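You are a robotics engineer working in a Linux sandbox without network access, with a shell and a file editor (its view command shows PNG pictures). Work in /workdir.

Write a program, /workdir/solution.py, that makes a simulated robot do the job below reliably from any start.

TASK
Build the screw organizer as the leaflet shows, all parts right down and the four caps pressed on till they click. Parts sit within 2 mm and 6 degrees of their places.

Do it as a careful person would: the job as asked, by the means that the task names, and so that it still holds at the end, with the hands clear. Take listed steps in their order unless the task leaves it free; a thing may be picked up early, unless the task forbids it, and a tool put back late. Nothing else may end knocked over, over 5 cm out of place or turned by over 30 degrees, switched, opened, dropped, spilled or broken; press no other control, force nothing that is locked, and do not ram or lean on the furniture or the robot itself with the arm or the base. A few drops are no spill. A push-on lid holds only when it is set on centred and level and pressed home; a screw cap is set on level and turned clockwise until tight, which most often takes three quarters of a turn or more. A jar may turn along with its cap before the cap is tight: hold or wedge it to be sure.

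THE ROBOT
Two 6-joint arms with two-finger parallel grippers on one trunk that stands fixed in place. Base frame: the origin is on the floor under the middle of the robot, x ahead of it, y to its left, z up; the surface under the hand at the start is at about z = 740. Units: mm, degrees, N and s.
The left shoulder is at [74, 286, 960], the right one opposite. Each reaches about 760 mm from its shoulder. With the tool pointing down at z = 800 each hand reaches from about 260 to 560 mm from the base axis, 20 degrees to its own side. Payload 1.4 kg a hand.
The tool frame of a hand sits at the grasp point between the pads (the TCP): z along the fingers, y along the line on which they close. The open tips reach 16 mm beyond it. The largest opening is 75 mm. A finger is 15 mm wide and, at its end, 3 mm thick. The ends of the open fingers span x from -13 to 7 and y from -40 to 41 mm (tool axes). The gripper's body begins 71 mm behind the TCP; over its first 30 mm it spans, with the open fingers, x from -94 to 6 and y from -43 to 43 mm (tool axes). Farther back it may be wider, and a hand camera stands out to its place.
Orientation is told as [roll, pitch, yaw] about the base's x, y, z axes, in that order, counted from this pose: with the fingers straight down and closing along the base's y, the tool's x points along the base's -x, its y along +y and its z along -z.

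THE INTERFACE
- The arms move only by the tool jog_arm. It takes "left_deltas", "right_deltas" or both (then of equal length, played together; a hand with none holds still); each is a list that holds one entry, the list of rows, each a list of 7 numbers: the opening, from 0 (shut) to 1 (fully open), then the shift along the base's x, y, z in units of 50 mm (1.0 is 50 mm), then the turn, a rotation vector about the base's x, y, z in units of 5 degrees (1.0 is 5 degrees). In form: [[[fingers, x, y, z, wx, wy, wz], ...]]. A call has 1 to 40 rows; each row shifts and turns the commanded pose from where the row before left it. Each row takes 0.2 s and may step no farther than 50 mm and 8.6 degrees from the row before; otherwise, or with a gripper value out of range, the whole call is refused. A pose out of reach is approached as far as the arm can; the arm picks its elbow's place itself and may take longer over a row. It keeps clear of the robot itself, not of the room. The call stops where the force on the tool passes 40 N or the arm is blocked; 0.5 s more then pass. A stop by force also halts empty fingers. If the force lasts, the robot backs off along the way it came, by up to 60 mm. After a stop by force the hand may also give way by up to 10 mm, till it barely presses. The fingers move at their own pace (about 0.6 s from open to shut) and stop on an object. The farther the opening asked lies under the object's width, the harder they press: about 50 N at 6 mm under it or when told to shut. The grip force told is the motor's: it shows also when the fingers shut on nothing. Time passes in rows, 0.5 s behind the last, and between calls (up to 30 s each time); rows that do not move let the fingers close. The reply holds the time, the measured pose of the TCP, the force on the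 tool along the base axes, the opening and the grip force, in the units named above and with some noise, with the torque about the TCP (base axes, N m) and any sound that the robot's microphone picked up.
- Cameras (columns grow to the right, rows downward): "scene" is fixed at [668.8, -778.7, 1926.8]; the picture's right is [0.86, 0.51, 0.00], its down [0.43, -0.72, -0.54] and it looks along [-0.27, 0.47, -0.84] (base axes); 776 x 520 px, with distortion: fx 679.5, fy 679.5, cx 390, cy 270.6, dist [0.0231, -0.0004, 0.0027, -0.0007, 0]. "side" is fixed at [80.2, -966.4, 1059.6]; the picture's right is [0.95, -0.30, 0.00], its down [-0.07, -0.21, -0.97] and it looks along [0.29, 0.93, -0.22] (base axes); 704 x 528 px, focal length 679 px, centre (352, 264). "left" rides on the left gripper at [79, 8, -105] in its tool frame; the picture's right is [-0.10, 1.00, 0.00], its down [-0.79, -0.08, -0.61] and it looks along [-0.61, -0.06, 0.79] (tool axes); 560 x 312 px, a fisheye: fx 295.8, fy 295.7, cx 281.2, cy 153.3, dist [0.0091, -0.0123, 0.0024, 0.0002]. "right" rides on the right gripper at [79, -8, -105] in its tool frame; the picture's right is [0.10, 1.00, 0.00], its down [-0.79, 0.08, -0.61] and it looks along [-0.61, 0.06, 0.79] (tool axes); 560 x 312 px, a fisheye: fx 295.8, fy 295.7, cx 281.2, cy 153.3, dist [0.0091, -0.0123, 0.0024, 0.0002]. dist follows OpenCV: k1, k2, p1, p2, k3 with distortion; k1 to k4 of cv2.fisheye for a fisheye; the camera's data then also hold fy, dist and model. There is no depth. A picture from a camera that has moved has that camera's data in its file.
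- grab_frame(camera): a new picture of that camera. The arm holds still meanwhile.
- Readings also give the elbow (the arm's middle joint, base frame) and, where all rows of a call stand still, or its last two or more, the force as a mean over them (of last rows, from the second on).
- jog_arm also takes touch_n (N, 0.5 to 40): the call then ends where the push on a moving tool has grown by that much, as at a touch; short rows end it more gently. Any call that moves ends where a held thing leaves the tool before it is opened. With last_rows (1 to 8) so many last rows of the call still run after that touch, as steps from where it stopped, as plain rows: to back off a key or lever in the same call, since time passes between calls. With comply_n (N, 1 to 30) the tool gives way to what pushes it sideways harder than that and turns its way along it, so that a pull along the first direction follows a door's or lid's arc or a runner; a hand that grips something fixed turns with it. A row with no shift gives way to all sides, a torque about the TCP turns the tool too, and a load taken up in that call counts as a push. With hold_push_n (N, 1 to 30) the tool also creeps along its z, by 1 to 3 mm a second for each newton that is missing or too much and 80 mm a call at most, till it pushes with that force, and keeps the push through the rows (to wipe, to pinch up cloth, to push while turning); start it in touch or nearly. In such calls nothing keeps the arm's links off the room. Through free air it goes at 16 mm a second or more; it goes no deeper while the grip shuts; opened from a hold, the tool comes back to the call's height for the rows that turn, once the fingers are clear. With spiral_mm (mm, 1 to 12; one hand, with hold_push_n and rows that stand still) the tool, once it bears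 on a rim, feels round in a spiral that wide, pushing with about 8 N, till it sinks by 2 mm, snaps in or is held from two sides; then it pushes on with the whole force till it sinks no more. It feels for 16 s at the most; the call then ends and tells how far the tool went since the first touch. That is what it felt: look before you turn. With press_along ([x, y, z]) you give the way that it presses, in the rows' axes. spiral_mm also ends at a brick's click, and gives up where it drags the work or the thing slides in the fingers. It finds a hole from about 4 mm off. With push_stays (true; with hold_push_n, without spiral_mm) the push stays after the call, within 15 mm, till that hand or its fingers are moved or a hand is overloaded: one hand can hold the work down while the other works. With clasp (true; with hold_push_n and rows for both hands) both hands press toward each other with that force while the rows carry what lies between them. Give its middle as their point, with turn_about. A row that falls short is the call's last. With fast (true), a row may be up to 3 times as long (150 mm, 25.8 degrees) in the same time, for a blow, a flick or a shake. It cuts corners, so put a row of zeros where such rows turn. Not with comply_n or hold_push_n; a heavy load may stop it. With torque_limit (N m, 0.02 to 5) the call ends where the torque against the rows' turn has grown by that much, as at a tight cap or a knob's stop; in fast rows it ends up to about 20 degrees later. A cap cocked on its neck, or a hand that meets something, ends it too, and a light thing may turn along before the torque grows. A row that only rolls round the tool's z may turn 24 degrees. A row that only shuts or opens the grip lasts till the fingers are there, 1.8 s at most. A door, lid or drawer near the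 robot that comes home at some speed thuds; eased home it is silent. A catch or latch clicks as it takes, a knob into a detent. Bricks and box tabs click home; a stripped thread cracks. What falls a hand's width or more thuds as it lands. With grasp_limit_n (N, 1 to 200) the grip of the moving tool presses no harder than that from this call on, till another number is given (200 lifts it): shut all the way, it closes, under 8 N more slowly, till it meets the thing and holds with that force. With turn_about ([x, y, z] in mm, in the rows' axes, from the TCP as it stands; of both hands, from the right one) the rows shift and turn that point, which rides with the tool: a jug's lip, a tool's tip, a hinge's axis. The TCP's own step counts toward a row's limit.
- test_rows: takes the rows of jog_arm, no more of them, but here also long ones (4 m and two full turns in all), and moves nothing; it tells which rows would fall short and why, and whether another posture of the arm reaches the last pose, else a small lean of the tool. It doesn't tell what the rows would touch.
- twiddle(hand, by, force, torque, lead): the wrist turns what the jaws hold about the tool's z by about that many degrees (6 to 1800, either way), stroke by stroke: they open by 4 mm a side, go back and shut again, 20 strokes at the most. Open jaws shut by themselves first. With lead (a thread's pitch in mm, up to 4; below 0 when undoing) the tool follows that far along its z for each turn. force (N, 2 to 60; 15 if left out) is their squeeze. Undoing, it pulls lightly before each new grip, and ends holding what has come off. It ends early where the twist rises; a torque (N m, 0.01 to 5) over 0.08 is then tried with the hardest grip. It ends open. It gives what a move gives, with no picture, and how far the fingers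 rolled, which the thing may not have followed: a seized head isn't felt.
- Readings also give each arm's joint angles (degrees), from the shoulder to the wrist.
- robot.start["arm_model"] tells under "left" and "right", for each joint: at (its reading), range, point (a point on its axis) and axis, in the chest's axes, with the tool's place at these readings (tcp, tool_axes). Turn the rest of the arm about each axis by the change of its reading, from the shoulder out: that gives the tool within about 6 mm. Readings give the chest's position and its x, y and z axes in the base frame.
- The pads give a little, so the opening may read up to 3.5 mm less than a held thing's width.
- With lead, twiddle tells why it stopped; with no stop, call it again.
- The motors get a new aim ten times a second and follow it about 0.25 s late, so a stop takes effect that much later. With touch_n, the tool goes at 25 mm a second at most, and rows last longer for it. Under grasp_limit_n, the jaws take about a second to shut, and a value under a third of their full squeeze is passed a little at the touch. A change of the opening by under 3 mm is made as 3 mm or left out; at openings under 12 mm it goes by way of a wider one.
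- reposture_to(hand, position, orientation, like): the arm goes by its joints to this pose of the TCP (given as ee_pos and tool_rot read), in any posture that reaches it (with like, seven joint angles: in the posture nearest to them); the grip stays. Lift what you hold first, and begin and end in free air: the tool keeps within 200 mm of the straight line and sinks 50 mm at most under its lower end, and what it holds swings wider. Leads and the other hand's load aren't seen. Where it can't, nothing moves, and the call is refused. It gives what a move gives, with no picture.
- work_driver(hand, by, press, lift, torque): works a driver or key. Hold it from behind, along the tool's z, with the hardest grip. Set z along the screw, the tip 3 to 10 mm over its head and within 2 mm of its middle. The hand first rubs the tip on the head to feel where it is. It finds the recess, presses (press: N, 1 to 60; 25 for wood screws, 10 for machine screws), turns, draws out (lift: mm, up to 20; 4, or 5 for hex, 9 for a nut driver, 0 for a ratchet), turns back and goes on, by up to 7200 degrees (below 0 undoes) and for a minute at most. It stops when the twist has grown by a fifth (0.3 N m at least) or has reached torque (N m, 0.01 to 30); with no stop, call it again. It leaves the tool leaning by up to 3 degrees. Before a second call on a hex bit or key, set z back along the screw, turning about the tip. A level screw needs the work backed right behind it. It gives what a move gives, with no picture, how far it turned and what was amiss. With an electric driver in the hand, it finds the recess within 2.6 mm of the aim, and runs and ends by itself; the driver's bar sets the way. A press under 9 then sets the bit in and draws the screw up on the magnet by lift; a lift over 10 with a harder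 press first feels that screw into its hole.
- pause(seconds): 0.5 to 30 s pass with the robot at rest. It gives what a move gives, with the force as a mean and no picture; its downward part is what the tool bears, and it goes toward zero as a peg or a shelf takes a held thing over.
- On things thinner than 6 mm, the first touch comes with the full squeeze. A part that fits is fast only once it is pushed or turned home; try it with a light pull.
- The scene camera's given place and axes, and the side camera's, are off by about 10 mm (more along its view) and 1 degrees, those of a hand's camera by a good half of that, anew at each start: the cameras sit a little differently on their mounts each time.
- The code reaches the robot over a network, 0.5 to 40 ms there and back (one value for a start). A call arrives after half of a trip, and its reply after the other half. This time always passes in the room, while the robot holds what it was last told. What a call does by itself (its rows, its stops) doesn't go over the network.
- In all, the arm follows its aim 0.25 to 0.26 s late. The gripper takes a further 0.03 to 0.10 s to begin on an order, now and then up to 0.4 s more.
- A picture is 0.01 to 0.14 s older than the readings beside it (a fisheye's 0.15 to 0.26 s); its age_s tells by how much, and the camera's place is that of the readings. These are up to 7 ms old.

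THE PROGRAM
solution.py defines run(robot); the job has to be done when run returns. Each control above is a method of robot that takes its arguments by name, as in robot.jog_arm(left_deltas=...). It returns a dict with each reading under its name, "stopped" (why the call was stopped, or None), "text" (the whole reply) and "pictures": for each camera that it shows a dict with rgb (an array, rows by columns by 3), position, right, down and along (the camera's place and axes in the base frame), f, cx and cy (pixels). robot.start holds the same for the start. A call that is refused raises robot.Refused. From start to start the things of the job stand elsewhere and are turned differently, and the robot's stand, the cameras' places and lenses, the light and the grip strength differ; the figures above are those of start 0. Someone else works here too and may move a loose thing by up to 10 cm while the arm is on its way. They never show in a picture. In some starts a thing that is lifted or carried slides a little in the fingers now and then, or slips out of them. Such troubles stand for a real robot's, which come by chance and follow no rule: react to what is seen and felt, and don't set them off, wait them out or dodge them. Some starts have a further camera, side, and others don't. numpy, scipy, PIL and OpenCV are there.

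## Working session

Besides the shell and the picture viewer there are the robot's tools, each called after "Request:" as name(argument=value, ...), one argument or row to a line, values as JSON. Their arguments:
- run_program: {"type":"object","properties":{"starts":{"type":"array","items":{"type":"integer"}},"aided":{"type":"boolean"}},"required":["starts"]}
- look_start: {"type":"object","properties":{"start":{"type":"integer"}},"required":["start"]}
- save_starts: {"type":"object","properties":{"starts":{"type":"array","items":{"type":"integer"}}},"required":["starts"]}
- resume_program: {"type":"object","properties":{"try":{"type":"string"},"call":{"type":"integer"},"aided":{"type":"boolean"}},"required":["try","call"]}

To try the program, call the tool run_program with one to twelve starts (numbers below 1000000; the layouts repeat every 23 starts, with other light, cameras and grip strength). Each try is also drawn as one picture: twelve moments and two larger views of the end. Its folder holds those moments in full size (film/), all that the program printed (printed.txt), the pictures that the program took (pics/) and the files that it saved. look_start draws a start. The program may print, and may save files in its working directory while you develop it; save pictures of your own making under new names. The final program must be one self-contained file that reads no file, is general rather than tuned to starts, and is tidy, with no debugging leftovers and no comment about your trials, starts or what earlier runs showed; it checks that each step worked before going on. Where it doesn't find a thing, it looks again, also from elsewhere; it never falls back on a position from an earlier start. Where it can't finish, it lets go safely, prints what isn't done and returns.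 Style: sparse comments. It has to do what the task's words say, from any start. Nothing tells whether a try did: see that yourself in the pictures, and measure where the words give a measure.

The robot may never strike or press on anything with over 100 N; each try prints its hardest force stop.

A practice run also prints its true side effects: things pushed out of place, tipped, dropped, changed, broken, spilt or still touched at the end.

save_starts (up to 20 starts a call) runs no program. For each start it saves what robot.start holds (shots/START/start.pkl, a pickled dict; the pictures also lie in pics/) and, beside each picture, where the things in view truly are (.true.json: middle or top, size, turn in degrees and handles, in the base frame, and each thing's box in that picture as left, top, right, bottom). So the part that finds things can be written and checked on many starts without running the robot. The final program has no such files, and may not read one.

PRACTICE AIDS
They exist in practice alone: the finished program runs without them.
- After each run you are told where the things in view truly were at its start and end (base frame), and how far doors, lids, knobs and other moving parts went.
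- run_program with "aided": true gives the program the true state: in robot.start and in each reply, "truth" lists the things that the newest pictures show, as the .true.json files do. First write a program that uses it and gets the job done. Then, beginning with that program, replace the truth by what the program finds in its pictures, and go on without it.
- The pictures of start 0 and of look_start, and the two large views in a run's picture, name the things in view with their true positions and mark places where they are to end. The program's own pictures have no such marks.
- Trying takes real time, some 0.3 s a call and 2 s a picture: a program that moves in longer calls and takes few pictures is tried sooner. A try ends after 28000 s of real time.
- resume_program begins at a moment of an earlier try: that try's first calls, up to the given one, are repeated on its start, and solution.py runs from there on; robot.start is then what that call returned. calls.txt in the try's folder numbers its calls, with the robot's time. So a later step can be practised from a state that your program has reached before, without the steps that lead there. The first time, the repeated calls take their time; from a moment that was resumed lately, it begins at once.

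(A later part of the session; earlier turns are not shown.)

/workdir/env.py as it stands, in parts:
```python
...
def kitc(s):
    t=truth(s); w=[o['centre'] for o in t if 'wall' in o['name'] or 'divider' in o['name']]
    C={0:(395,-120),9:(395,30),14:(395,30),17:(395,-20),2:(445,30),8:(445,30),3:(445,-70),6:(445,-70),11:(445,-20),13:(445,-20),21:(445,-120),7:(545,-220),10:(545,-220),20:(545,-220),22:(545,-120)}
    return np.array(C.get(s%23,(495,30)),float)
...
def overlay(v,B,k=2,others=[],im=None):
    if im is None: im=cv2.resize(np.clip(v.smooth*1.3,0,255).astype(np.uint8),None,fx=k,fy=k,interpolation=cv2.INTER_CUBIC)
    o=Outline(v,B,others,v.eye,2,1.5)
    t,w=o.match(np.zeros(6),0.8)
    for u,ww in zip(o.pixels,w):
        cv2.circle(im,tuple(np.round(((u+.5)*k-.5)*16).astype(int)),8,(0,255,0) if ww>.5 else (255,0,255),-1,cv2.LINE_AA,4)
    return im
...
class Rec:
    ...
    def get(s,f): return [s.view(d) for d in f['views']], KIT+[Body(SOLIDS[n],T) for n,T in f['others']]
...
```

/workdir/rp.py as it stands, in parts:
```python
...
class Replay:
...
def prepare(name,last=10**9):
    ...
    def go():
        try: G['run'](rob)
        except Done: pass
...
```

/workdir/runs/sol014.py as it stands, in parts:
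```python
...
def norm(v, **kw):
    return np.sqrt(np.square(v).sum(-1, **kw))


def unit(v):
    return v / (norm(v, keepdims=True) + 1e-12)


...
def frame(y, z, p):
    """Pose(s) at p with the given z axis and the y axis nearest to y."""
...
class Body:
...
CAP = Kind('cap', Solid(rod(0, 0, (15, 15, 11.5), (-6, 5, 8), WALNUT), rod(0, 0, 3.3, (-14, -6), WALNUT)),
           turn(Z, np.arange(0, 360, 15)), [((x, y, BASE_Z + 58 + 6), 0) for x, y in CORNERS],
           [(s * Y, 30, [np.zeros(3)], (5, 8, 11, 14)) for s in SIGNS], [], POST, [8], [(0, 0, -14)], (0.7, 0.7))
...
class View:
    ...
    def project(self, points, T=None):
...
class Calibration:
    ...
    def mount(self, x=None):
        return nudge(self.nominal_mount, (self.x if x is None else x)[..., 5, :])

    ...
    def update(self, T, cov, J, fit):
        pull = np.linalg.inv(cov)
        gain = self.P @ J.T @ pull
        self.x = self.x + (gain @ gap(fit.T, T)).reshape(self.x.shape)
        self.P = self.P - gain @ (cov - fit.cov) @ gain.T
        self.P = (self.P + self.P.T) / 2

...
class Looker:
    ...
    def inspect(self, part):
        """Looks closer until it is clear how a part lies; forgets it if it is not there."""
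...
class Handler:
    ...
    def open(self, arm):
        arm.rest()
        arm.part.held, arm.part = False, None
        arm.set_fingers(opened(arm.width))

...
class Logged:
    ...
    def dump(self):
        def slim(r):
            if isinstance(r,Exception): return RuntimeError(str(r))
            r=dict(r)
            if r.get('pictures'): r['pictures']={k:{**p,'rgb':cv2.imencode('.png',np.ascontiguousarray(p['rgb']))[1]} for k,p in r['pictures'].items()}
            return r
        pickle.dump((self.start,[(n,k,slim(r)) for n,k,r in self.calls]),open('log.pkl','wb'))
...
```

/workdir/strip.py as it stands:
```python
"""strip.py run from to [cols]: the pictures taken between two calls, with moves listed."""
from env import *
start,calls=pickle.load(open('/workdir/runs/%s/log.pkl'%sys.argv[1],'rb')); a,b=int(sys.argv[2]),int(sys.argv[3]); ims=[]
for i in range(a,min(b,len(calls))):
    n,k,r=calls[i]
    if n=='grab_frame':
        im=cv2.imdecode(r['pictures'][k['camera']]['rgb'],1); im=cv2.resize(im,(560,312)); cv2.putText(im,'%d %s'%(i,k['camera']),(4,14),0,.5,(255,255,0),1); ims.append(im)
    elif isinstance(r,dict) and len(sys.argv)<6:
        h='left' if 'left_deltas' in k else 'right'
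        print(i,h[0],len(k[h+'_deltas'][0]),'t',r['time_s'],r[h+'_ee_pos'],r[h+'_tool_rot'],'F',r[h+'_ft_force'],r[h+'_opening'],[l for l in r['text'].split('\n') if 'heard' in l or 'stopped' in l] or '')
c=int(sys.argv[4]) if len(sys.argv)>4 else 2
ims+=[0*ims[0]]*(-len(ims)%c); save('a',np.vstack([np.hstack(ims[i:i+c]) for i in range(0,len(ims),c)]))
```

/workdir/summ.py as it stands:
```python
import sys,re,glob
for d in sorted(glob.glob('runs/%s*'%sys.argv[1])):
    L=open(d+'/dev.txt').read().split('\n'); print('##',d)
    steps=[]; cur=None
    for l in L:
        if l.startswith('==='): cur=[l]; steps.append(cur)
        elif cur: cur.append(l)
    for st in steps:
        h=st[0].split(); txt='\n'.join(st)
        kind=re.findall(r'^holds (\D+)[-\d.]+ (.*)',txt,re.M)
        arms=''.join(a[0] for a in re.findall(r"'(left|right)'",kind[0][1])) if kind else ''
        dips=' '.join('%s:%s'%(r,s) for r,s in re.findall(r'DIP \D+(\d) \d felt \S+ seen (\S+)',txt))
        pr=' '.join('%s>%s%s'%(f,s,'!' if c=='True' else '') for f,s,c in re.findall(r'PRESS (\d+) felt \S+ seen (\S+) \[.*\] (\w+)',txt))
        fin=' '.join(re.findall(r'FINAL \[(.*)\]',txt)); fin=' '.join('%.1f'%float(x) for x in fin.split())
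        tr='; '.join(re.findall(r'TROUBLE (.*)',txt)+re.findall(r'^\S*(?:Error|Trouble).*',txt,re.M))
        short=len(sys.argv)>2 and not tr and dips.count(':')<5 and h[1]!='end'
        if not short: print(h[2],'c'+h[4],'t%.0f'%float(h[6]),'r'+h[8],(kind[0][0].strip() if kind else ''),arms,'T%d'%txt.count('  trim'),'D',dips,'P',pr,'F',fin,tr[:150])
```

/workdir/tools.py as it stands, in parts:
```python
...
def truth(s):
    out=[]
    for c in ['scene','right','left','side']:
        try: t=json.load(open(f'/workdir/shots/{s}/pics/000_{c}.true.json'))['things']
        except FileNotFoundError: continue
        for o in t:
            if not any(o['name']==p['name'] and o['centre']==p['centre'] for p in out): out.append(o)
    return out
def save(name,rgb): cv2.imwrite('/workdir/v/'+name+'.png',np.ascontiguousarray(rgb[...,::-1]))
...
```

```bash
cd /workdir && python summ.py 014 | grep -A12 -E "start(53|57)" | cut -c1-260; grep -v "trim\|cam \|lineup" runs/014_start53/dev.txt | awk '/holds long/{f=1} f' | cut -c1-170 | head -60
```

```text
## runs/014_start53
0 c22 t67 r133 long divider r T44 D 0:1.0 0:0.7 0:2.7 P 4>-0.1 F -0.2 0.4 -0.1 -0.1 0.1 -0.0 
1 c117 t170 r395 long divider r T169 D 0:-7.1 0:-7.1 0:-7.0 0:-7.5 0:-6.9 0:-7.6 0:-7.1 0:-7.2 0:-8.9 0:-8.4 P  F  
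1 c410 t486 r1321   T0 D  P  F  
## runs/014_start54
0 c20 t37 r127 corner post l T19 D 0:1.5 0:7.6 P 4>-0.1 F 0.5 -0.1 -0.1 -0.3 0.1 -0.1 
1 c76 t119 r362 cap r T20 D 0:1.9 0:6.4 P 4>0.6 9>-0.2 15>-0.3 22>-1.0 30>-5.7 F 0.1 0.3 -0.6 -1.2 0.7 -0.9 
2 c183 t269 r713 corner post l T15 D 0:2.0 0:2.3 P 4>-0.5 F -0.0 -0.2 -0.5 -0.2 -0.0 -0.1 
3 c237 t324 r869 corner post l T13 D 0:5.2 P 4>-0.1 F 0.2 -0.1 -0.2 -0.1 -0.0 -0.6 
4 c280 t371 r1006 short wall l T37 D 0:6.3 1:6.2 P 4>-0.4 F  
4 c357 t459 r1322   T0 D  P  F  
## runs/014_start55
0 c24 t66 r152 corner post l T19 D 0:1.1 0:2.7 P 4>0.4 F 0.4 0.1 -0.2 0.3 0.0 0.6 
--
## runs/014_start57
0 c29 t94 r194 corner post l T0 D  P  F  the corner post is not where it was
0 c36 t113 r231 corner post l T0 D  P  F  the corner post is not where it was
0 c45 t136 r278 corner post l T0 D  P  F  the corner post is not where it was
0 c54 t158 r321 corner post l T0 D  P  F  the corner post is not where it was
0 c63 t181 r363 corner post l T0 D  P  F  the corner post is not where it was
0 c72 t208 r401 corner post l T0 D  P  F  the corner post is not where it was
0 c81 t229 r433 corner post l T0 D  P  F  the corner post is not where it was
0 c90 t252 r475 corner post l T0 D  P  F  the corner post is not where it was
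0 c99 t277 r521 corner post l T0 D  P  F  the corner post is not where it was
0 c106 t301 r563 corner post l T0 D  P  F  the corner post is not where it was
0 c115 t328 r606 corner post l T0 D  P  F  the corner post is not where it was
0 c125 t359 r656 corner post l T0 D  P  F  the corner post is not where it was
holds long divider 3.2 [('right', [15.0, 0.0, 25.0], [-0.5, 0.0, -0.87])]
  sight [-0.33  1.05 -0.14 -0.37  0.62  0.  ] q 0.77 n 234
  sight [-0.09 -0.11  0.11 -0.44  0.08  0.03] q 0.68 n 231
  closed 5.1 6.0 [-1.02  0.   -1.21  0.   -0.77  0.  ]
  regrip [-0.12  0.17  0.41  0.19 -0.84 -1.1 ] q 0.79 n 132 grip [-1.13  0.17 -0.8   0.18 -1.62 -1.1 ]
holds long divider -3.3 [('right', [15.0, -0.0, 25.0], [-0.52, 0.0, -0.85])]
  watcher [0.67] 3 own 1.15
  regrip [ 0.89 -0.16  0.15 -0.32 -0.19 -0.23] q 0.80 n 253 grip [-0.24  0.01 -0.65 -0.14 -1.81 -1.33]
   bundle [0.81] [ 0.69 -0.03 -0.61 -0.22 -1.8  -1.41]
   bundle [0.73] [ 0.69 -0.14 -0.48 -0.01 -1.78 -1.36]
   bundle [0.77] [ 0.68 -0.26 -0.55  0.11 -1.55 -1.35]
   bundle [0.8] [ 0.65 -0.15 -0.37 -0.19 -1.89 -1.4 ]
   bundle [0.75] [ 0.85 -0.07 -0.46 -0.6  -2.   -1.58]
   bundle [0.74] [ 0.69 -0.05  0.01 -0.29 -1.82 -1.38]
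   bundle [0.72] [ 1.05 -0.2  -0.77 -0.13 -1.41 -1.37]
 DIP long divider 0 0 felt 2.6 seen 1.0 [ 1.42  0.54 -1.04] [0. 0.]
   bundle [0.7] [ 2.17 -0.33 -1.52  0.29 -1.78 -1.19]
 DIP long divider 0 0 felt 2.3 seen 0.7 [ 3.24  0.96 -0.74] [0. 0.]
   bundle [0.67] [ 0.89 -0.19 -0.26 -0.27 -1.96 -1.39]
   bundle [0.78] [ 0.68 -0.18  0.01 -0.19 -1.62 -1.4 ]
   bundle [0.8] [ 0.63 -0.09 -0.08 -0.22 -1.59 -1.36]
   bundle [0.8] [ 0.66 -0.11 -0.05 -0.33 -1.84 -1.42]
   bundle [0.62] [ 1.15 -0.45 -0.48 -0.25 -1.21 -1.56]
 DIP long divider 0 1 felt 4.3 seen 2.7 [ 0.83  0.28 -2.67] [0.03 0.08]
   bundle [0.65] [ 1.69 -0.38 -1.25 -0.25 -1.27 -1.67]
 PRESS 4 felt -2.3 seen -0.1 [ 7.82 -2.    9.53] False
 LOCATE home [-0.16  0.43 -0.07 -0.09  0.14 -0.02] q 0.70 n 309 s 82 free [-0.24  0.65 -0.36 -0.41  0.03 -0.1 ] q 0.71 n 308 s 85
 FINAL [-0.16  0.43 -0.07 -0.09  0.14 -0.02]
=== step 1 call 117 t 170.1 real 395 cpu 38
costs long divider [[11.9]] [[0, 0]]
holds long divider 11.8 [('right', [-29.0, 0.0, 24.0], [0.71, 0.0, -0.71])]
  sight [ 0.73 -0.85 -0.08 -0.26  0.04 -0.29] q 0.80 n 95
  sight [-0.54  0.11 -0.13  0.16  0.    0.08] q 0.78 n 83
  closed 5.3 6.0 [-0.28  0.    0.26  0.    0.15  0.  ]
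  regrip [ 1.3  -0.2   0.39  0.66 -0.28 -0.84] q 0.68 n 69 grip [ 1.02 -0.2   0.65  0.67 -0.12 -0.84]
holds long divider -4.1 [('right', [-28.0, -0.0, 25.0], [0.71, 0.0, -0.71])]
  watcher [0.51] 3 own 0.86
  regrip [-10.15   0.46   0.37   0.22  -0.98  -0.71] q 0.76 n 188 grip [-9.12  0.26  1.02  0.89 -1.11 -1.54]
   bundle [0.78] [-8.   -0.31  1.04  0.88 -0.77 -1.52]
   bundle [0.61] [-7.58 -0.74  0.3   0.71  0.06 -1.  ]
   bundle [0.6] [-7.58 -1.46 -0.43  0.41  0.48 -0.67]
   bundle [0.62] [-7.35 -1.03 -0.46  1.08  1.44 -1.8 ]
   bundle [0.56] [-7.21 -1.16 -0.67  1.19  1.6  -2.44]
   bundle [0.46] [-7.01 -1.36 -0.92  0.68  1.47 -2.59]
   bundle [0.44] [-6.75 -1.41 -2.09  0.09  1.38 -2.74]
  regrip [-1.02 -0.   -0.66  0.12  2.32  1.76] q 0.65 n 161 grip [-7.08 -1.69 -1.52  0.72  3.81 -0.84]
   bundle [0.63] [-8.88 -2.04 -1.93  0.76  4.08 -0.87]
 DIP long divider 0 0 felt -6.4 seen -7.1 [-1.21 -5.35  7.13] [0. 0.]
   bundle [0.58] [-8.44 -1.14 -2.61  1.28  4.26 -2.16]
 DIP long divider 0 0 felt -7.1 seen -7.1 [-0.2  -5.69  7.13] [0. 0.]
   bundle [0.51] [-9.58 -0.99 -1.97 -0.11  5.2  -1.41]
   bundle [0.61] [-9.11 -0.35 -0.74  1.1   5.96 -2.33]
   bundle [0.59] [-8.36 -1.21 -0.51  0.97  6.23 -2.18]
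   bundle [0.45] [-8.23 -1.08 -0.26  0.64  6.35 -2.01]
   bundle [0.47] [-7.38 -1.03 -1.52 -0.12  5.98 -2.37]
   bundle [0.48] [-7.2  -1.3  -3.36 -0.14  6.61 -2.71]
 DIP long divider 0 1 felt -6.3 seen -7.0 [-1.06 -2.02  6.96] [0.11 0.02]
   bundle [0.47] [-6.93 -0.93 -4.52 -0.36  7.25 -2.9 ]
 DIP long divider 0 1 felt -7.3 seen -7.5 [-0.55 -1.93  7.46] [0.11 0.02]
   bundle [0.49] [-6.71 -1.37 -3.06 -0.81  7.47 -3.08]
```

```bash
cd /workdir && python strip.py 014_start53 124 160 3 | cut -c1-150
```

```text
124 r 3 t 184.5 [620.1, -504.0, 798.8] [13.1, -44.7, -98.5] F [-0.8, 0.3, 0.6] 41.1 
125 r 3 t 185.6 [621.7, -505.2, 799.3] [14.0, -45.0, -99.3] F [7.5, -1.1, 0.7] 41.1 
126 r 2 t 187.0 [624.3, -505.1, 799.9] [14.7, -45.0, -99.6] F [5.7, 0.1, 0.8] 5.3 
127 r 7 t 188.9 [621.1, -504.9, 802.1] [13.5, -44.5, -98.9] F [-0.5, -0.1, -5.1] 5.1 
129 r 33 t 196.5 [523.2, -246.3, 829.8] [2.5, -44.9, 89.4] F [-2.1, 0.3, -0.3] 5.1 
130 l 6 t 198.4 [371.3, -117.9, 933.4] [-52.1, 22.6, 42.8] F [1.4, -0.4, -0.3] 0.0 
133 r 8 t 201.0 [523.7, -251.6, 820.3] [3.0, -44.8, 88.7] F [1.3, 1.1, 1.8] 5.1 
134 r 6 t 202.7 [524.0, -252.1, 820.1] [2.8, -44.5, 88.9] F [2.8, -0.3, 0.1] 5.1 
135 r 6 t 204.5 [524.3, -252.4, 819.8] [2.7, -44.3, 89.0] F [0.9, 0.2, -0.6] 5.1 
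136 r 3 t 205.6 [524.7, -252.6, 819.7] [2.6, -44.3, 89.0] F [-3.7, 0.4, -1.2] 5.1 
137 r 3 t 206.8 [525.2, -253.0, 819.6] [2.4, -44.2, 89.1] F [-2.2, 0.7, -0.2] 5.1 
138 r 3 t 207.9 [525.8, -253.4, 819.8] [2.2, -44.2, 89.3] F [-0.1, 0.3, -0.1] 5.1 
139 r 3 t 209.0 [526.3, -253.5, 819.9] [2.0, -44.1, 89.4] F [-0.4, 0.4, 0.1] 5.1 
142 r 3 t 210.4 [527.5, -253.4, 820.3] [1.2, -44.0, 90.6] F [-7.2, 1.2, -0.9] 5.1 
143 r 3 t 211.6 [528.2, -253.5, 819.9] [1.7, -44.0, 89.9] F [-1.8, 0.9, 0.4] 5.1 
144 r 3 t 212.7 [528.4, -253.8, 819.7] [2.1, -44.2, 89.6] F [-1.8, 1.0, 0.6] 5.1 
145 r 3 t 213.9 [528.4, -254.4, 819.9] [2.3, -44.2, 89.4] F [-6.7, 1.6, 0.3] 5.1 
146 r 3 t 215.0 [528.8, -254.3, 819.7] [2.3, -44.3, 89.3] F [-2.0, 2.2, -0.3] 5.1 
147 r 3 t 216.2 [528.5, -254.1, 819.7] [2.4, -44.3, 89.2] F [-4.5, 1.0, 1.5] 5.1 
150 r 6 t 218.2 [527.5, -255.2, 820.7] [-0.8, -45.5, 91.1] F [-1.2, -0.2, 2.3] 5.1 
151 r 3 t 219.3 [526.7, -254.4, 819.0] [-0.3, -46.0, 91.0] F [-1.3, 0.9, 1.9] 5.1 
152 r 3 t 220.5 [527.1, -254.3, 819.0] [0.1, -46.1, 90.6] F [-5.1, 0.9, 3.6] 5.1 
153 r 3 t 221.6 [527.7, -254.3, 819.2] [0.5, -46.1, 90.2] F [2.3, -0.4, 3.8] 5.1 
154 r 3 t 222.8 [527.7, -254.4, 819.1] [1.1, -46.1, 89.7] F [-7.1, 2.8, 2.4] 5.1 
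155 r 3 t 223.9 [528.4, -254.0, 819.2] [1.2, -46.2, 89.6] F [-0.9, -0.1, 2.5] 5.1 
156 r 3 t 225.1 [528.3, -253.3, 819.0] [1.3, -46.2, 89.5] F [-1.7, -0.2, 2.3] 5.1 
159 r 6 t 227.2 [528.1, -254.6, 819.1] [1.4, -46.5, 89.2] F [-1.6, 0.9, 1.6] 5.1 
```

View /workdir/v/a.png

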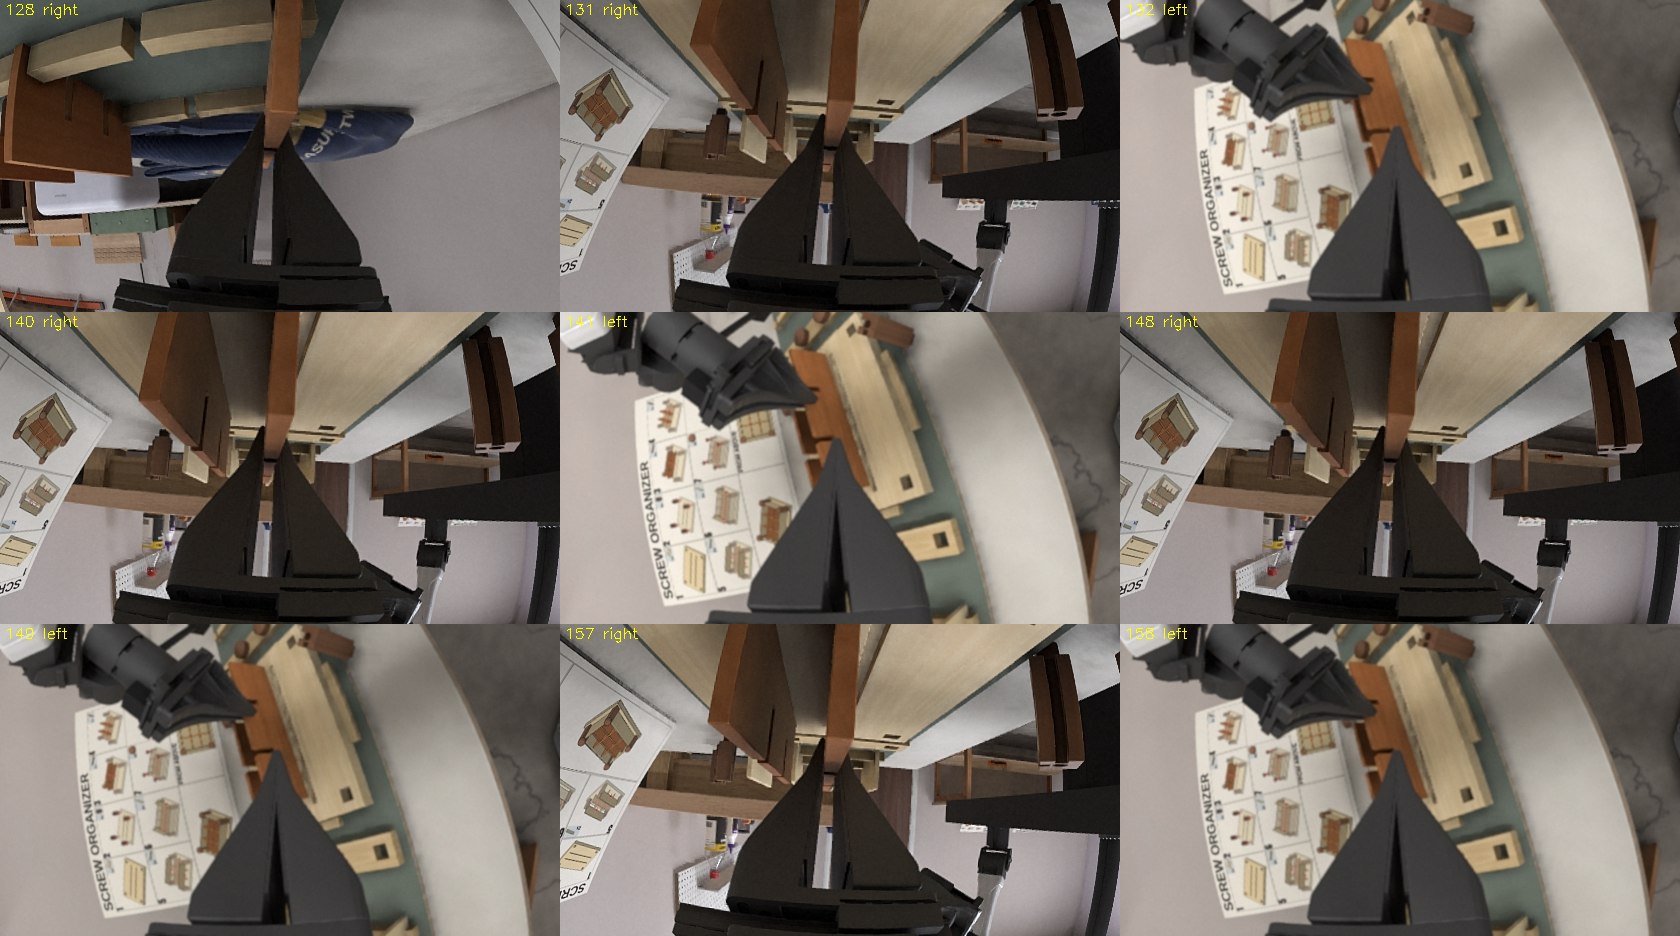

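```bash
cd /workdir && grep -v "trim\|cam \|lineup\|sweep" runs/014_start57/dev.txt | cut -c1-150 | head -36; python strip.py 014_start57 29 44 2 q; python - <<'EOF'
from env import *
for o in truth(11):
    if 'post' in o['name'] or 'cap' in o['name']: print(o['name'],np.array(o['centre'])-[*kitc(11),740],{k:v for k,v in o.items() if k not in('name','centre','box')})
EOF
```

```text
cap [  30. -166.   30.] v [ 9.42 51.55] q 0.78 n 310 lead 40
cap [-138. -162.   17.] v [-0.74 33.82] q 0.81 n 200 lead 44
cap [ -30. -166.   30.] v [ 2.79 41.4 ] q 0.64 n 221 lead 15
corner post [-150.  282.   30.] v [58.11 40.24] q 0.81 n 228 lead 39
cap [134. -82.  17.] v [-12.92  30.25] q 0.74 n 314 lead 61
corner post [-170.  182.   17.] v [45.82] q 0.84 n 196 lead 7
corner post [162. 314.  17.] v [55.19] q 0.79 n 170 lead 38
corner post [-166.  206.   50.] v [45.29] q 0.83 n 149 lead 2
inspect corner post [-170.64  179.66   35.1 ] q 0.82 n 201 lead 36
inspect corner post [-171.22  179.74   35.41] q 0.83 n 168 lead 9
inspect corner post [-171.19  180.17   35.61] q 0.83 n 260 lead 37
inspect cap [ -28.97 -167.92   24.29] q 0.77 n 327 lead 36
=== step 0 call 29 t 93.5 real 194 cpu 38
costs corner post [[1.9], [2.0], [1.8], [2.0]] [[2, 0]]
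holds corner post 1.7 [('left', [-4.0, 0.0, 26.0], [0.61, 0.0, -0.79])]
  sight [-0.78  0.14 -0.38 -0.26 -0.06 -0.72] q 0.42 n 83
TROUBLE the corner post is not where it was
inspect corner post [166.47 318.88  34.25] q 0.76 n 58 lead 22
inspect corner post [166.13 318.11  34.73] q 0.80 n 202 lead 70
=== step 0 call 36 t 113.1 real 231 cpu 44
costs corner post [[2.0], [1.9], [1.7], [1.9]] [[2, 0]]
holds corner post 1.7 [('left', [-4.0, 0.0, 26.0], [0.61, 0.0, -0.79])]
  sight [-0.92  0.91  0.35 -0.43 -0.09  0.1 ] q 0.56 n 68
  sight [ 0.5  -0.11 -0.16  0.23 -0.23 -0.28] q 0.29 n 106
TROUBLE the corner post is not where it was
inspect corner post [166.5  318.39  34.56] q 0.77 n 62 lead 18
inspect corner post [166.32 318.11  34.8 ] q 0.81 n 206 lead 64
=== step 0 call 45 t 135.8 real 278 cpu 51
costs corner post [[2.0], [2.1], [1.7], [2.0]] [[2, 0]]
holds corner post 1.6 [('left', [-4.0, 0.0, 26.0], [0.61, 0.0, -0.79])]
  sight [-1.01  0.81  0.33 -0.41 -0.08 -0.38] q 0.53 n 68
  sight [ 0.39 -0.67 -0.45  0.27  0.4   0.27] q 0.28 n 92
TROUBLE the corner post is not where it was
inspect corner post [167.1  318.29  35.03] q 0.77 n 61 lead 17
inspect corner post [166.12 318.12  35.59] q 0.74 n 204 lead 55
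=== step 0 call 54 t 157.8 real 321 cpu 58
corner post [-149.  289.   35.] {'size': [24.0, 24.0, 70.0], 'yaw': 99.0, 'tilt': 0, 'foot_top_z': [740.0, 810.0]}
corner post [-171.  180.   35.] {'size': [24.0, 24.0, 70.0], 'yaw': 174.0, 'tilt': 0, 'foot_top_z': [740.0, 810.0]}
corner post [166. 318.  35.] {'size': [24.0, 24.0, 70.0], 'yaw': -50.0, 'tilt': 0, 'foot_top_z': [740.0, 810.0]}
corner post [128. 367.  35.] {'size': [24.0, 24.0, 70.0], 'yaw': 159.0, 'tilt': 0, 'foot_top_z': [740.0, 810.0]}
post cap [-139. -160.   11.] {'size': [30.0, 30.0, 22.0], 'yaw': 91.0, 'tilt': 0, 'foot_top_z': [740.0, 762.0]}
post cap [ -29. -168.   22.] {'size': [30.0, 30.0, 22.0], 'yaw': -90.0, 'tilt': 0, 'foot_top_z': [751.0, 773.0]}
post cap [  29. -168.   22.] {'size': [30.0, 30.0, 22.0], 'yaw': -90.0, 'tilt': 0, 'foot_top_z': [751.0, 773.0]}
post cap [135. -82.  11.] {'size': [30.0, 30.0, 22.0], 'yaw': 137.0, 'tilt': 34, 'foot_top_z': [730.0, 772.0]}
```

View /workdir/v/a.png

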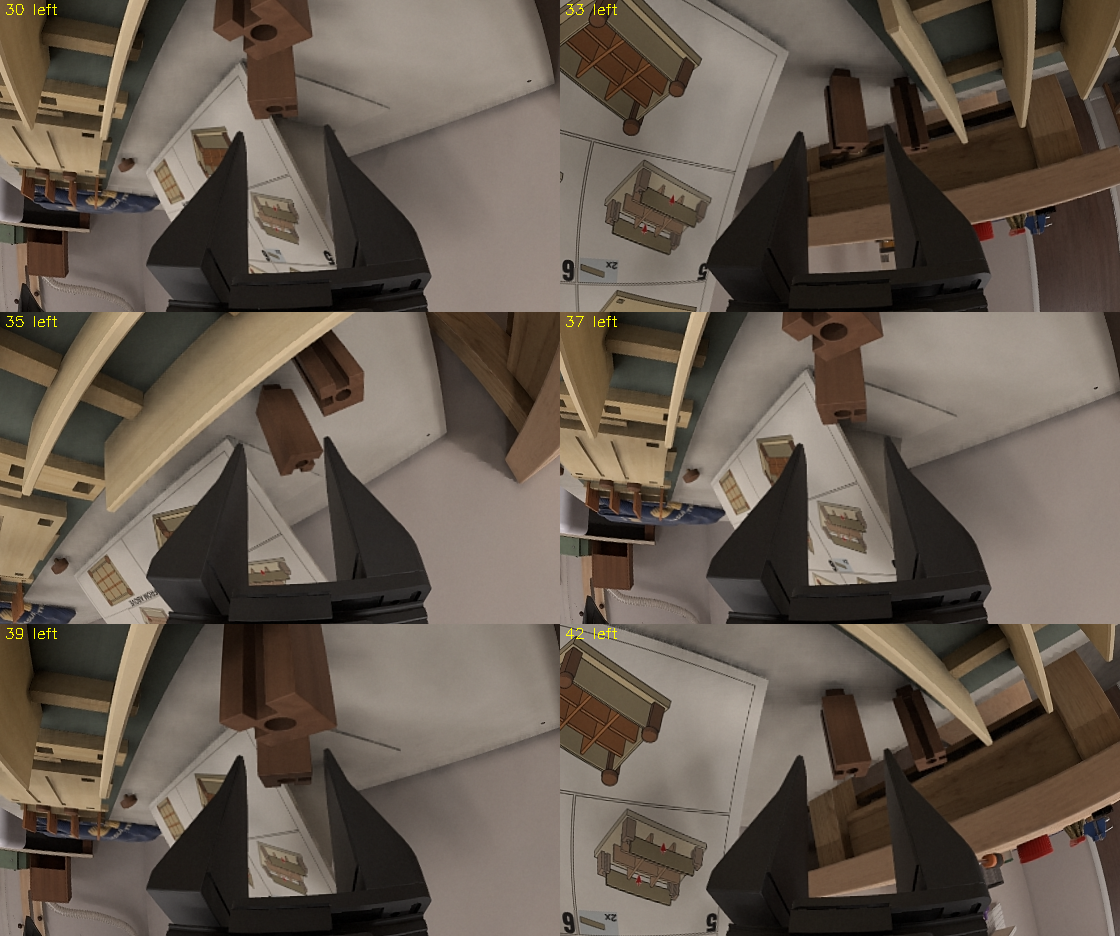

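```bash
cd /workdir && ls runs/014_start5[145]/fits.pkl; for s in 54 55; do [ -f runs/014_start$s/fits.pkl ] || python rec.py runs/014_start$s & done; wait; cat > t53.py <<'EOF'
from env import *
ims=[]
for run in ('014_start54','014_start55','014_start51'):
    R=Rec(run)
    fs=[f for f in R.fits if f['kind']=='cap' and f['who']=='regrip' and len(f['views'])>1][:2]
    for f in fs:
        views,others=R.get(f)
        v=views[1]; c=v.project(f['fit'][:3,3][None])[0].astype(int); k=6
        raw=cv2.resize(np.clip(v.smooth*1.3,0,255).astype(np.uint8),None,fx=k,fy=k,interpolation=cv2.INTER_CUBIC)
        im=overlay(v,[Body(CAP.solid,f['fit'])],k,others)
        x,y=np.clip(c-32,0,v.size-64)*k
        ims.append(np.vstack([raw[y:y+64*k,x:x+64*k],im[y:y+64*k,x:x+64*k]]))
save('a',np.hstack(ims[:4]))
EOF
python t53.py
```

```text
, line 1972, in pick
  File "sol", line 1951, in close
  File "sol", line 1078, in set_fingers
  File "sol", line 975, in send
  File "sol", line 2342, in call
  File "/workdir/rec.py", line 11, in call
    assert n==name,(n,name,s.n)
           ^^^^^^^
AssertionError: ('grab_frame', 'jog_arm', 31)

/workdir/runs/014_start54 31 357 2
 "sol", line 1969, in pick
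  File "sol", line 1025, in line
  File "sol", line 1009, in follow
  File "sol", line 975, in send
  File "sol", line 2342, in call
  File "/workdir/rec.py", line 11, in call
    assert n==name,(n,name,s.n)
           ^^^^^^^
AssertionError: ('grab_frame', 'jog_arm', 28)

/workdir/runs/014_start55 28 370 1ls: cannot access 'runs/014_start5[145]/fits.pkl': No such file or directory
Traceback (most recent call last):
  File "/workdir/t53.py", line 4, in <module>
    R=Rec(run)
  File "/workdir/env.py", line 43, in __init__
    folder='/workdir/runs/'+folder; s.start,s.calls=pickle.load(open(folder+'/log.pkl','rb')); s.fits=pickle.load(open(folder+'/fits.pkl','rb'))
                                                                                                                  ~~~~^^^^^^^^^^^^^^^^^^^^^^^^^
FileNotFoundError: [Errno 2] No such file or directory: '/workdir/runs/014_start51/fits.pkl'
```

View /workdir/v/a.png

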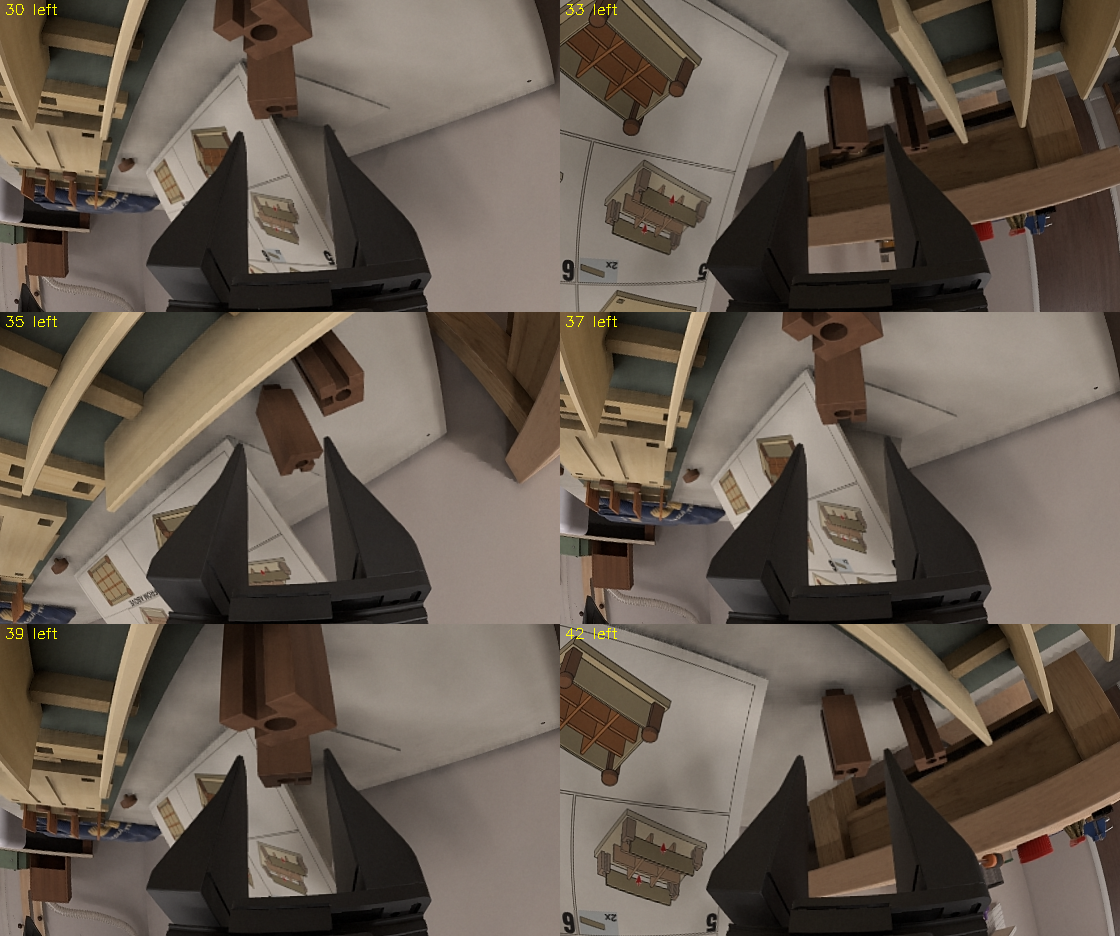

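```bash
cd /workdir && cat > rec.py <<'EOF'
"""rec.py 014_start54 [last call]: replays a run; records every refit call in a neutral form."""
from rp import *
import inspect
name=os.path.basename(sys.argv[1].rstrip('/')); G,rob,go=prepare(name,int(sys.argv[2]) if len(sys.argv)>2 else 10**9); out=[]
names={id(k.solid):k.name for k in G['ORDER']}
names.update({id(G['FINGER_SEEN'][s]):'F%d'%s for s in (-1,1)}); names[id(G['PALM'])]='P'; names.update({id(s):'L%d'%i for i,s in enumerate(G['LINKS'])})
def bl(B): return [(names[id(b.solid)],b.T.copy()) for b in B if id(b.solid) in names]
g0=G['Scene']._grab
def grab(self,name):
    v=g0(self,name); v.call=rob.n-1; return v
G['Scene']._grab=grab
r0=G['refit']
def refit(solid,T,pivot,cov,views,others,*a,**k):
    fit=r0(solid,T,pivot,cov,views,others,*a,**k); L=inspect.stack()[1].frame.f_locals; arm=L.get('arm'); ex={}
    if arm is not None and arm.part is not None: ex=dict(mount=arm.model.mount(),planned=arm.planned,hand=arm.hand,grip=arm.grip)
    out.append(dict(who=inspect.stack()[1].function,kind=names[id(solid)],T=T,pivot=pivot,cov=cov,others=bl(others),fit=fit.T,q=fit.quality,n=fit.count,call=rob.n,**ex,
        views=[dict(call=v.call,name=v.name,T=v.T.copy(),cast=v.cast,robot=bl(v.robot)) for v in views]))
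    return fit
G['refit']=refit
go(); print(name,rob.n,len(rob.calls),len(out))
pickle.dump(out,open('/workdir/runs/'+name+'/fits.pkl','wb'))
EOF
(python rec.py 014_start54 190 & python rec.py 014_start55 & wait) 2>&1 | tail -4; python rec.py 014_start51 | tail -1; python t53.py
```

```text
014_start54 190 357 26
014_start55 370 370 41
014_start51 426 426 25
```

View /workdir/v/a.png

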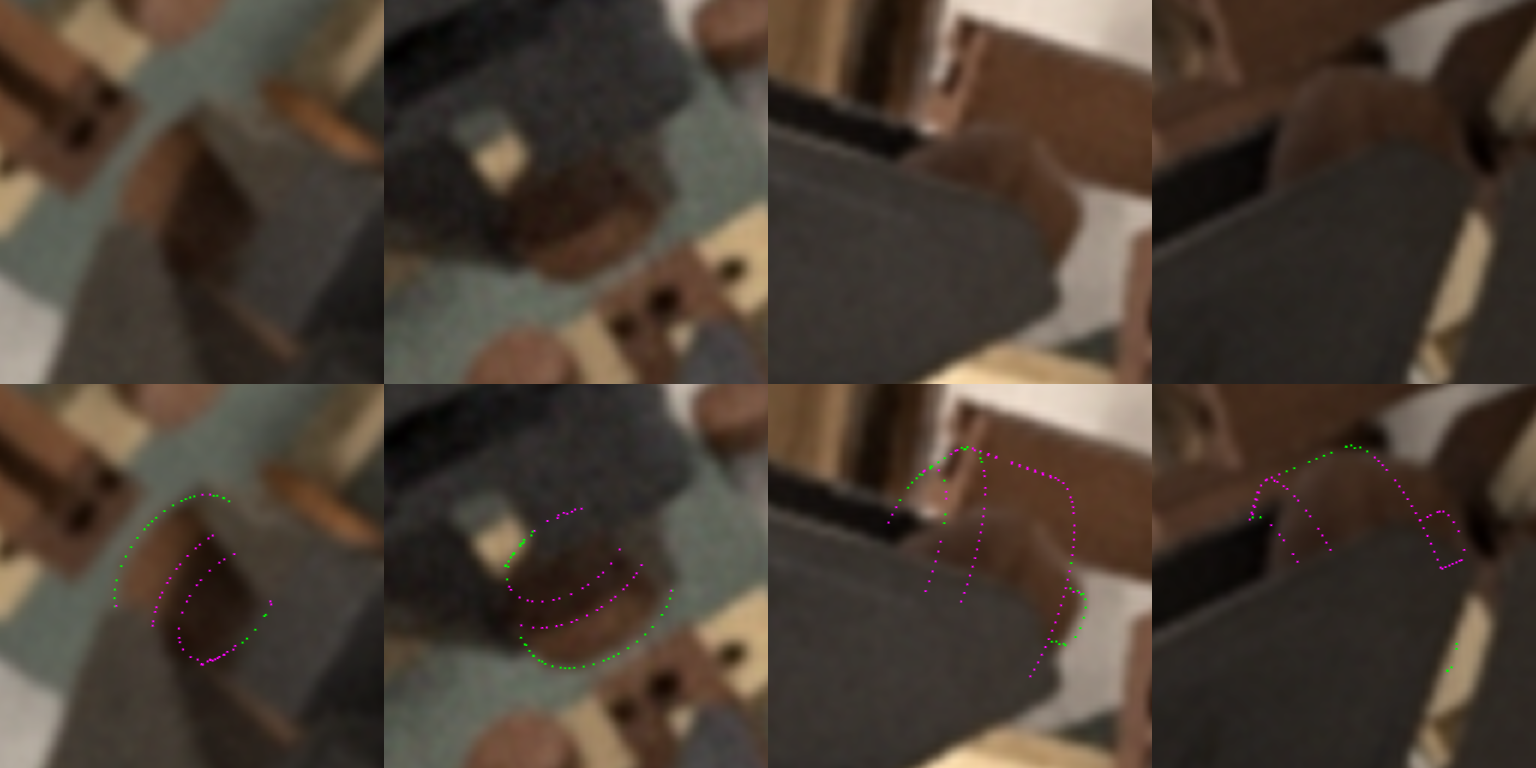

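```bash
cd /workdir && cat > t53.py <<'EOF'
from env import *
cands=[]
for run in ('014_start54','014_start55','014_start51'):
    R=Rec(run)
    for f in R.fits:
        if f['kind']=='cap':
            views,others=R.get(f)
            for v in views:
                to=(v.eye-f['fit'][:3,3]); el=np.degrees(np.arcsin(unit(to)@f['fit'][:3,2])); cands.append((el,norm(to),run,f['who'],f['call'],v,f,others))
cands.sort(key=lambda c:c[0]); print([(int(c[0]),int(c[1]),c[2][-2:],c[3],c[4]) for c in cands])
ims=[]
for el,d,run,who,call,v,f,others in cands[:4]+[c for c in cands if c[3]=='sight'][:4]:
    c=v.project(f['fit'][:3,3][None])[0].astype(int); k=4
    raw=cv2.resize(np.clip(v.smooth*1.3,0,255).astype(np.uint8),None,fx=k,fy=k,interpolation=cv2.INTER_CUBIC)
    im=overlay(v,[Body(CAP.solid,f['fit'])],k,others)
    x,y=np.clip(c-45,0,v.size-90)*k
    ims.append(np.vstack([raw[y:y+90*k,x:x+90*k],im[y:y+90*k,x:x+90*k]]))
save('a',np.vstack([np.hstack(ims[:4]),np.hstack(ims[4:8])]))
EOF
python t53.py
```

```text
[(11, 143, '51', 'regrip', 305), (13, 148, '51', 'regrip', 231), (16, 214, '51', 'regrip', 305), (19, 205, '51', 'regrip', 231), (21, 143, '51', 'regrip', 376), (21, 144, '51', 'regrip', 227), (23, 150, '51', 'sight', 220), (23, 205, '54', 'locate', 151), (25, 205, '54', 'locate', 151), (25, 205, '55', 'locate', 311), (26, 205, '55', 'locate', 311), (26, 184, '54', 'locate', 183), (27, 184, '54', 'locate', 183), (28, 155, '51', 'sight', 218), (30, 261, '51', 'regrip', 376), (30, 186, '54', 'locate', 169), (30, 191, '55', 'locate', 337), (31, 186, '54', 'locate', 169), (31, 191, '55', 'locate', 337), (32, 181, '55', 'locate', 324), (33, 181, '55', 'locate', 324), (35, 322, '54', 'regrip', 93), (37, 322, '55', 'regrip', 266), (37, 333, '54', 'locate', 138), (39, 333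, '54', 'locate', 138), (42, 337, '55', 'locate', 295), (42, 337, '55', 'locate', 295), (43, 136, '54', 'regrip', 93), (45, 136, '54', 'regrip', 89), (47, 160, '54', 'locate', 138), (47, 144, '54', 'sight', 81), (48, 140, '55', 'regrip', 261), (49, 160, '54', 'locate', 138), (49, 139, '55', 'regrip', 266), (51, 160, '54', 'sight', 79), (51, 146, '55', 'sight', 253), (52, 159, '55', 'locate', 295), (53, 159, '55', 'locate', 295), (54, 163, '55', 'sight', 251), (55, 163, '54', 'locate', 167), (56, 162, '54', 'locate', 181), (57, 162, '54', 'locate', 169), (57, 162, '54', 'locate', 167), (57, 161, '54', 'locate', 181), (57, 162, '54', 'locate', 169), (58, 161, '54', 'locate', 149), (58, 162, '54', 'locate', 183), (59, 165, '55', 'locate', 335), (59, 165, '55', 'locate', 322), (59, 162, '54', 'locate', 183), (59, 161, '54', 'locate', 151), (59, 167, '55', 'locate', 309), (60, 164, '55', 'locate', 322), (60, 161, '54', 'locate', 149), (60, 166, '55', 'locate', 309), (60, 161, '54', 'locate', 151), (60, 164, '55', 'locate', 335), (60, 166, '55', 'locate', 311), (60, 165, '55', 'locate', 324), (61, 165, '55', 'locate', 324), (61, 165, '55', 'locate', 337), (61, 166, '55', 'locate', 311), (61, 165, '55', 'locate', 337)]
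```

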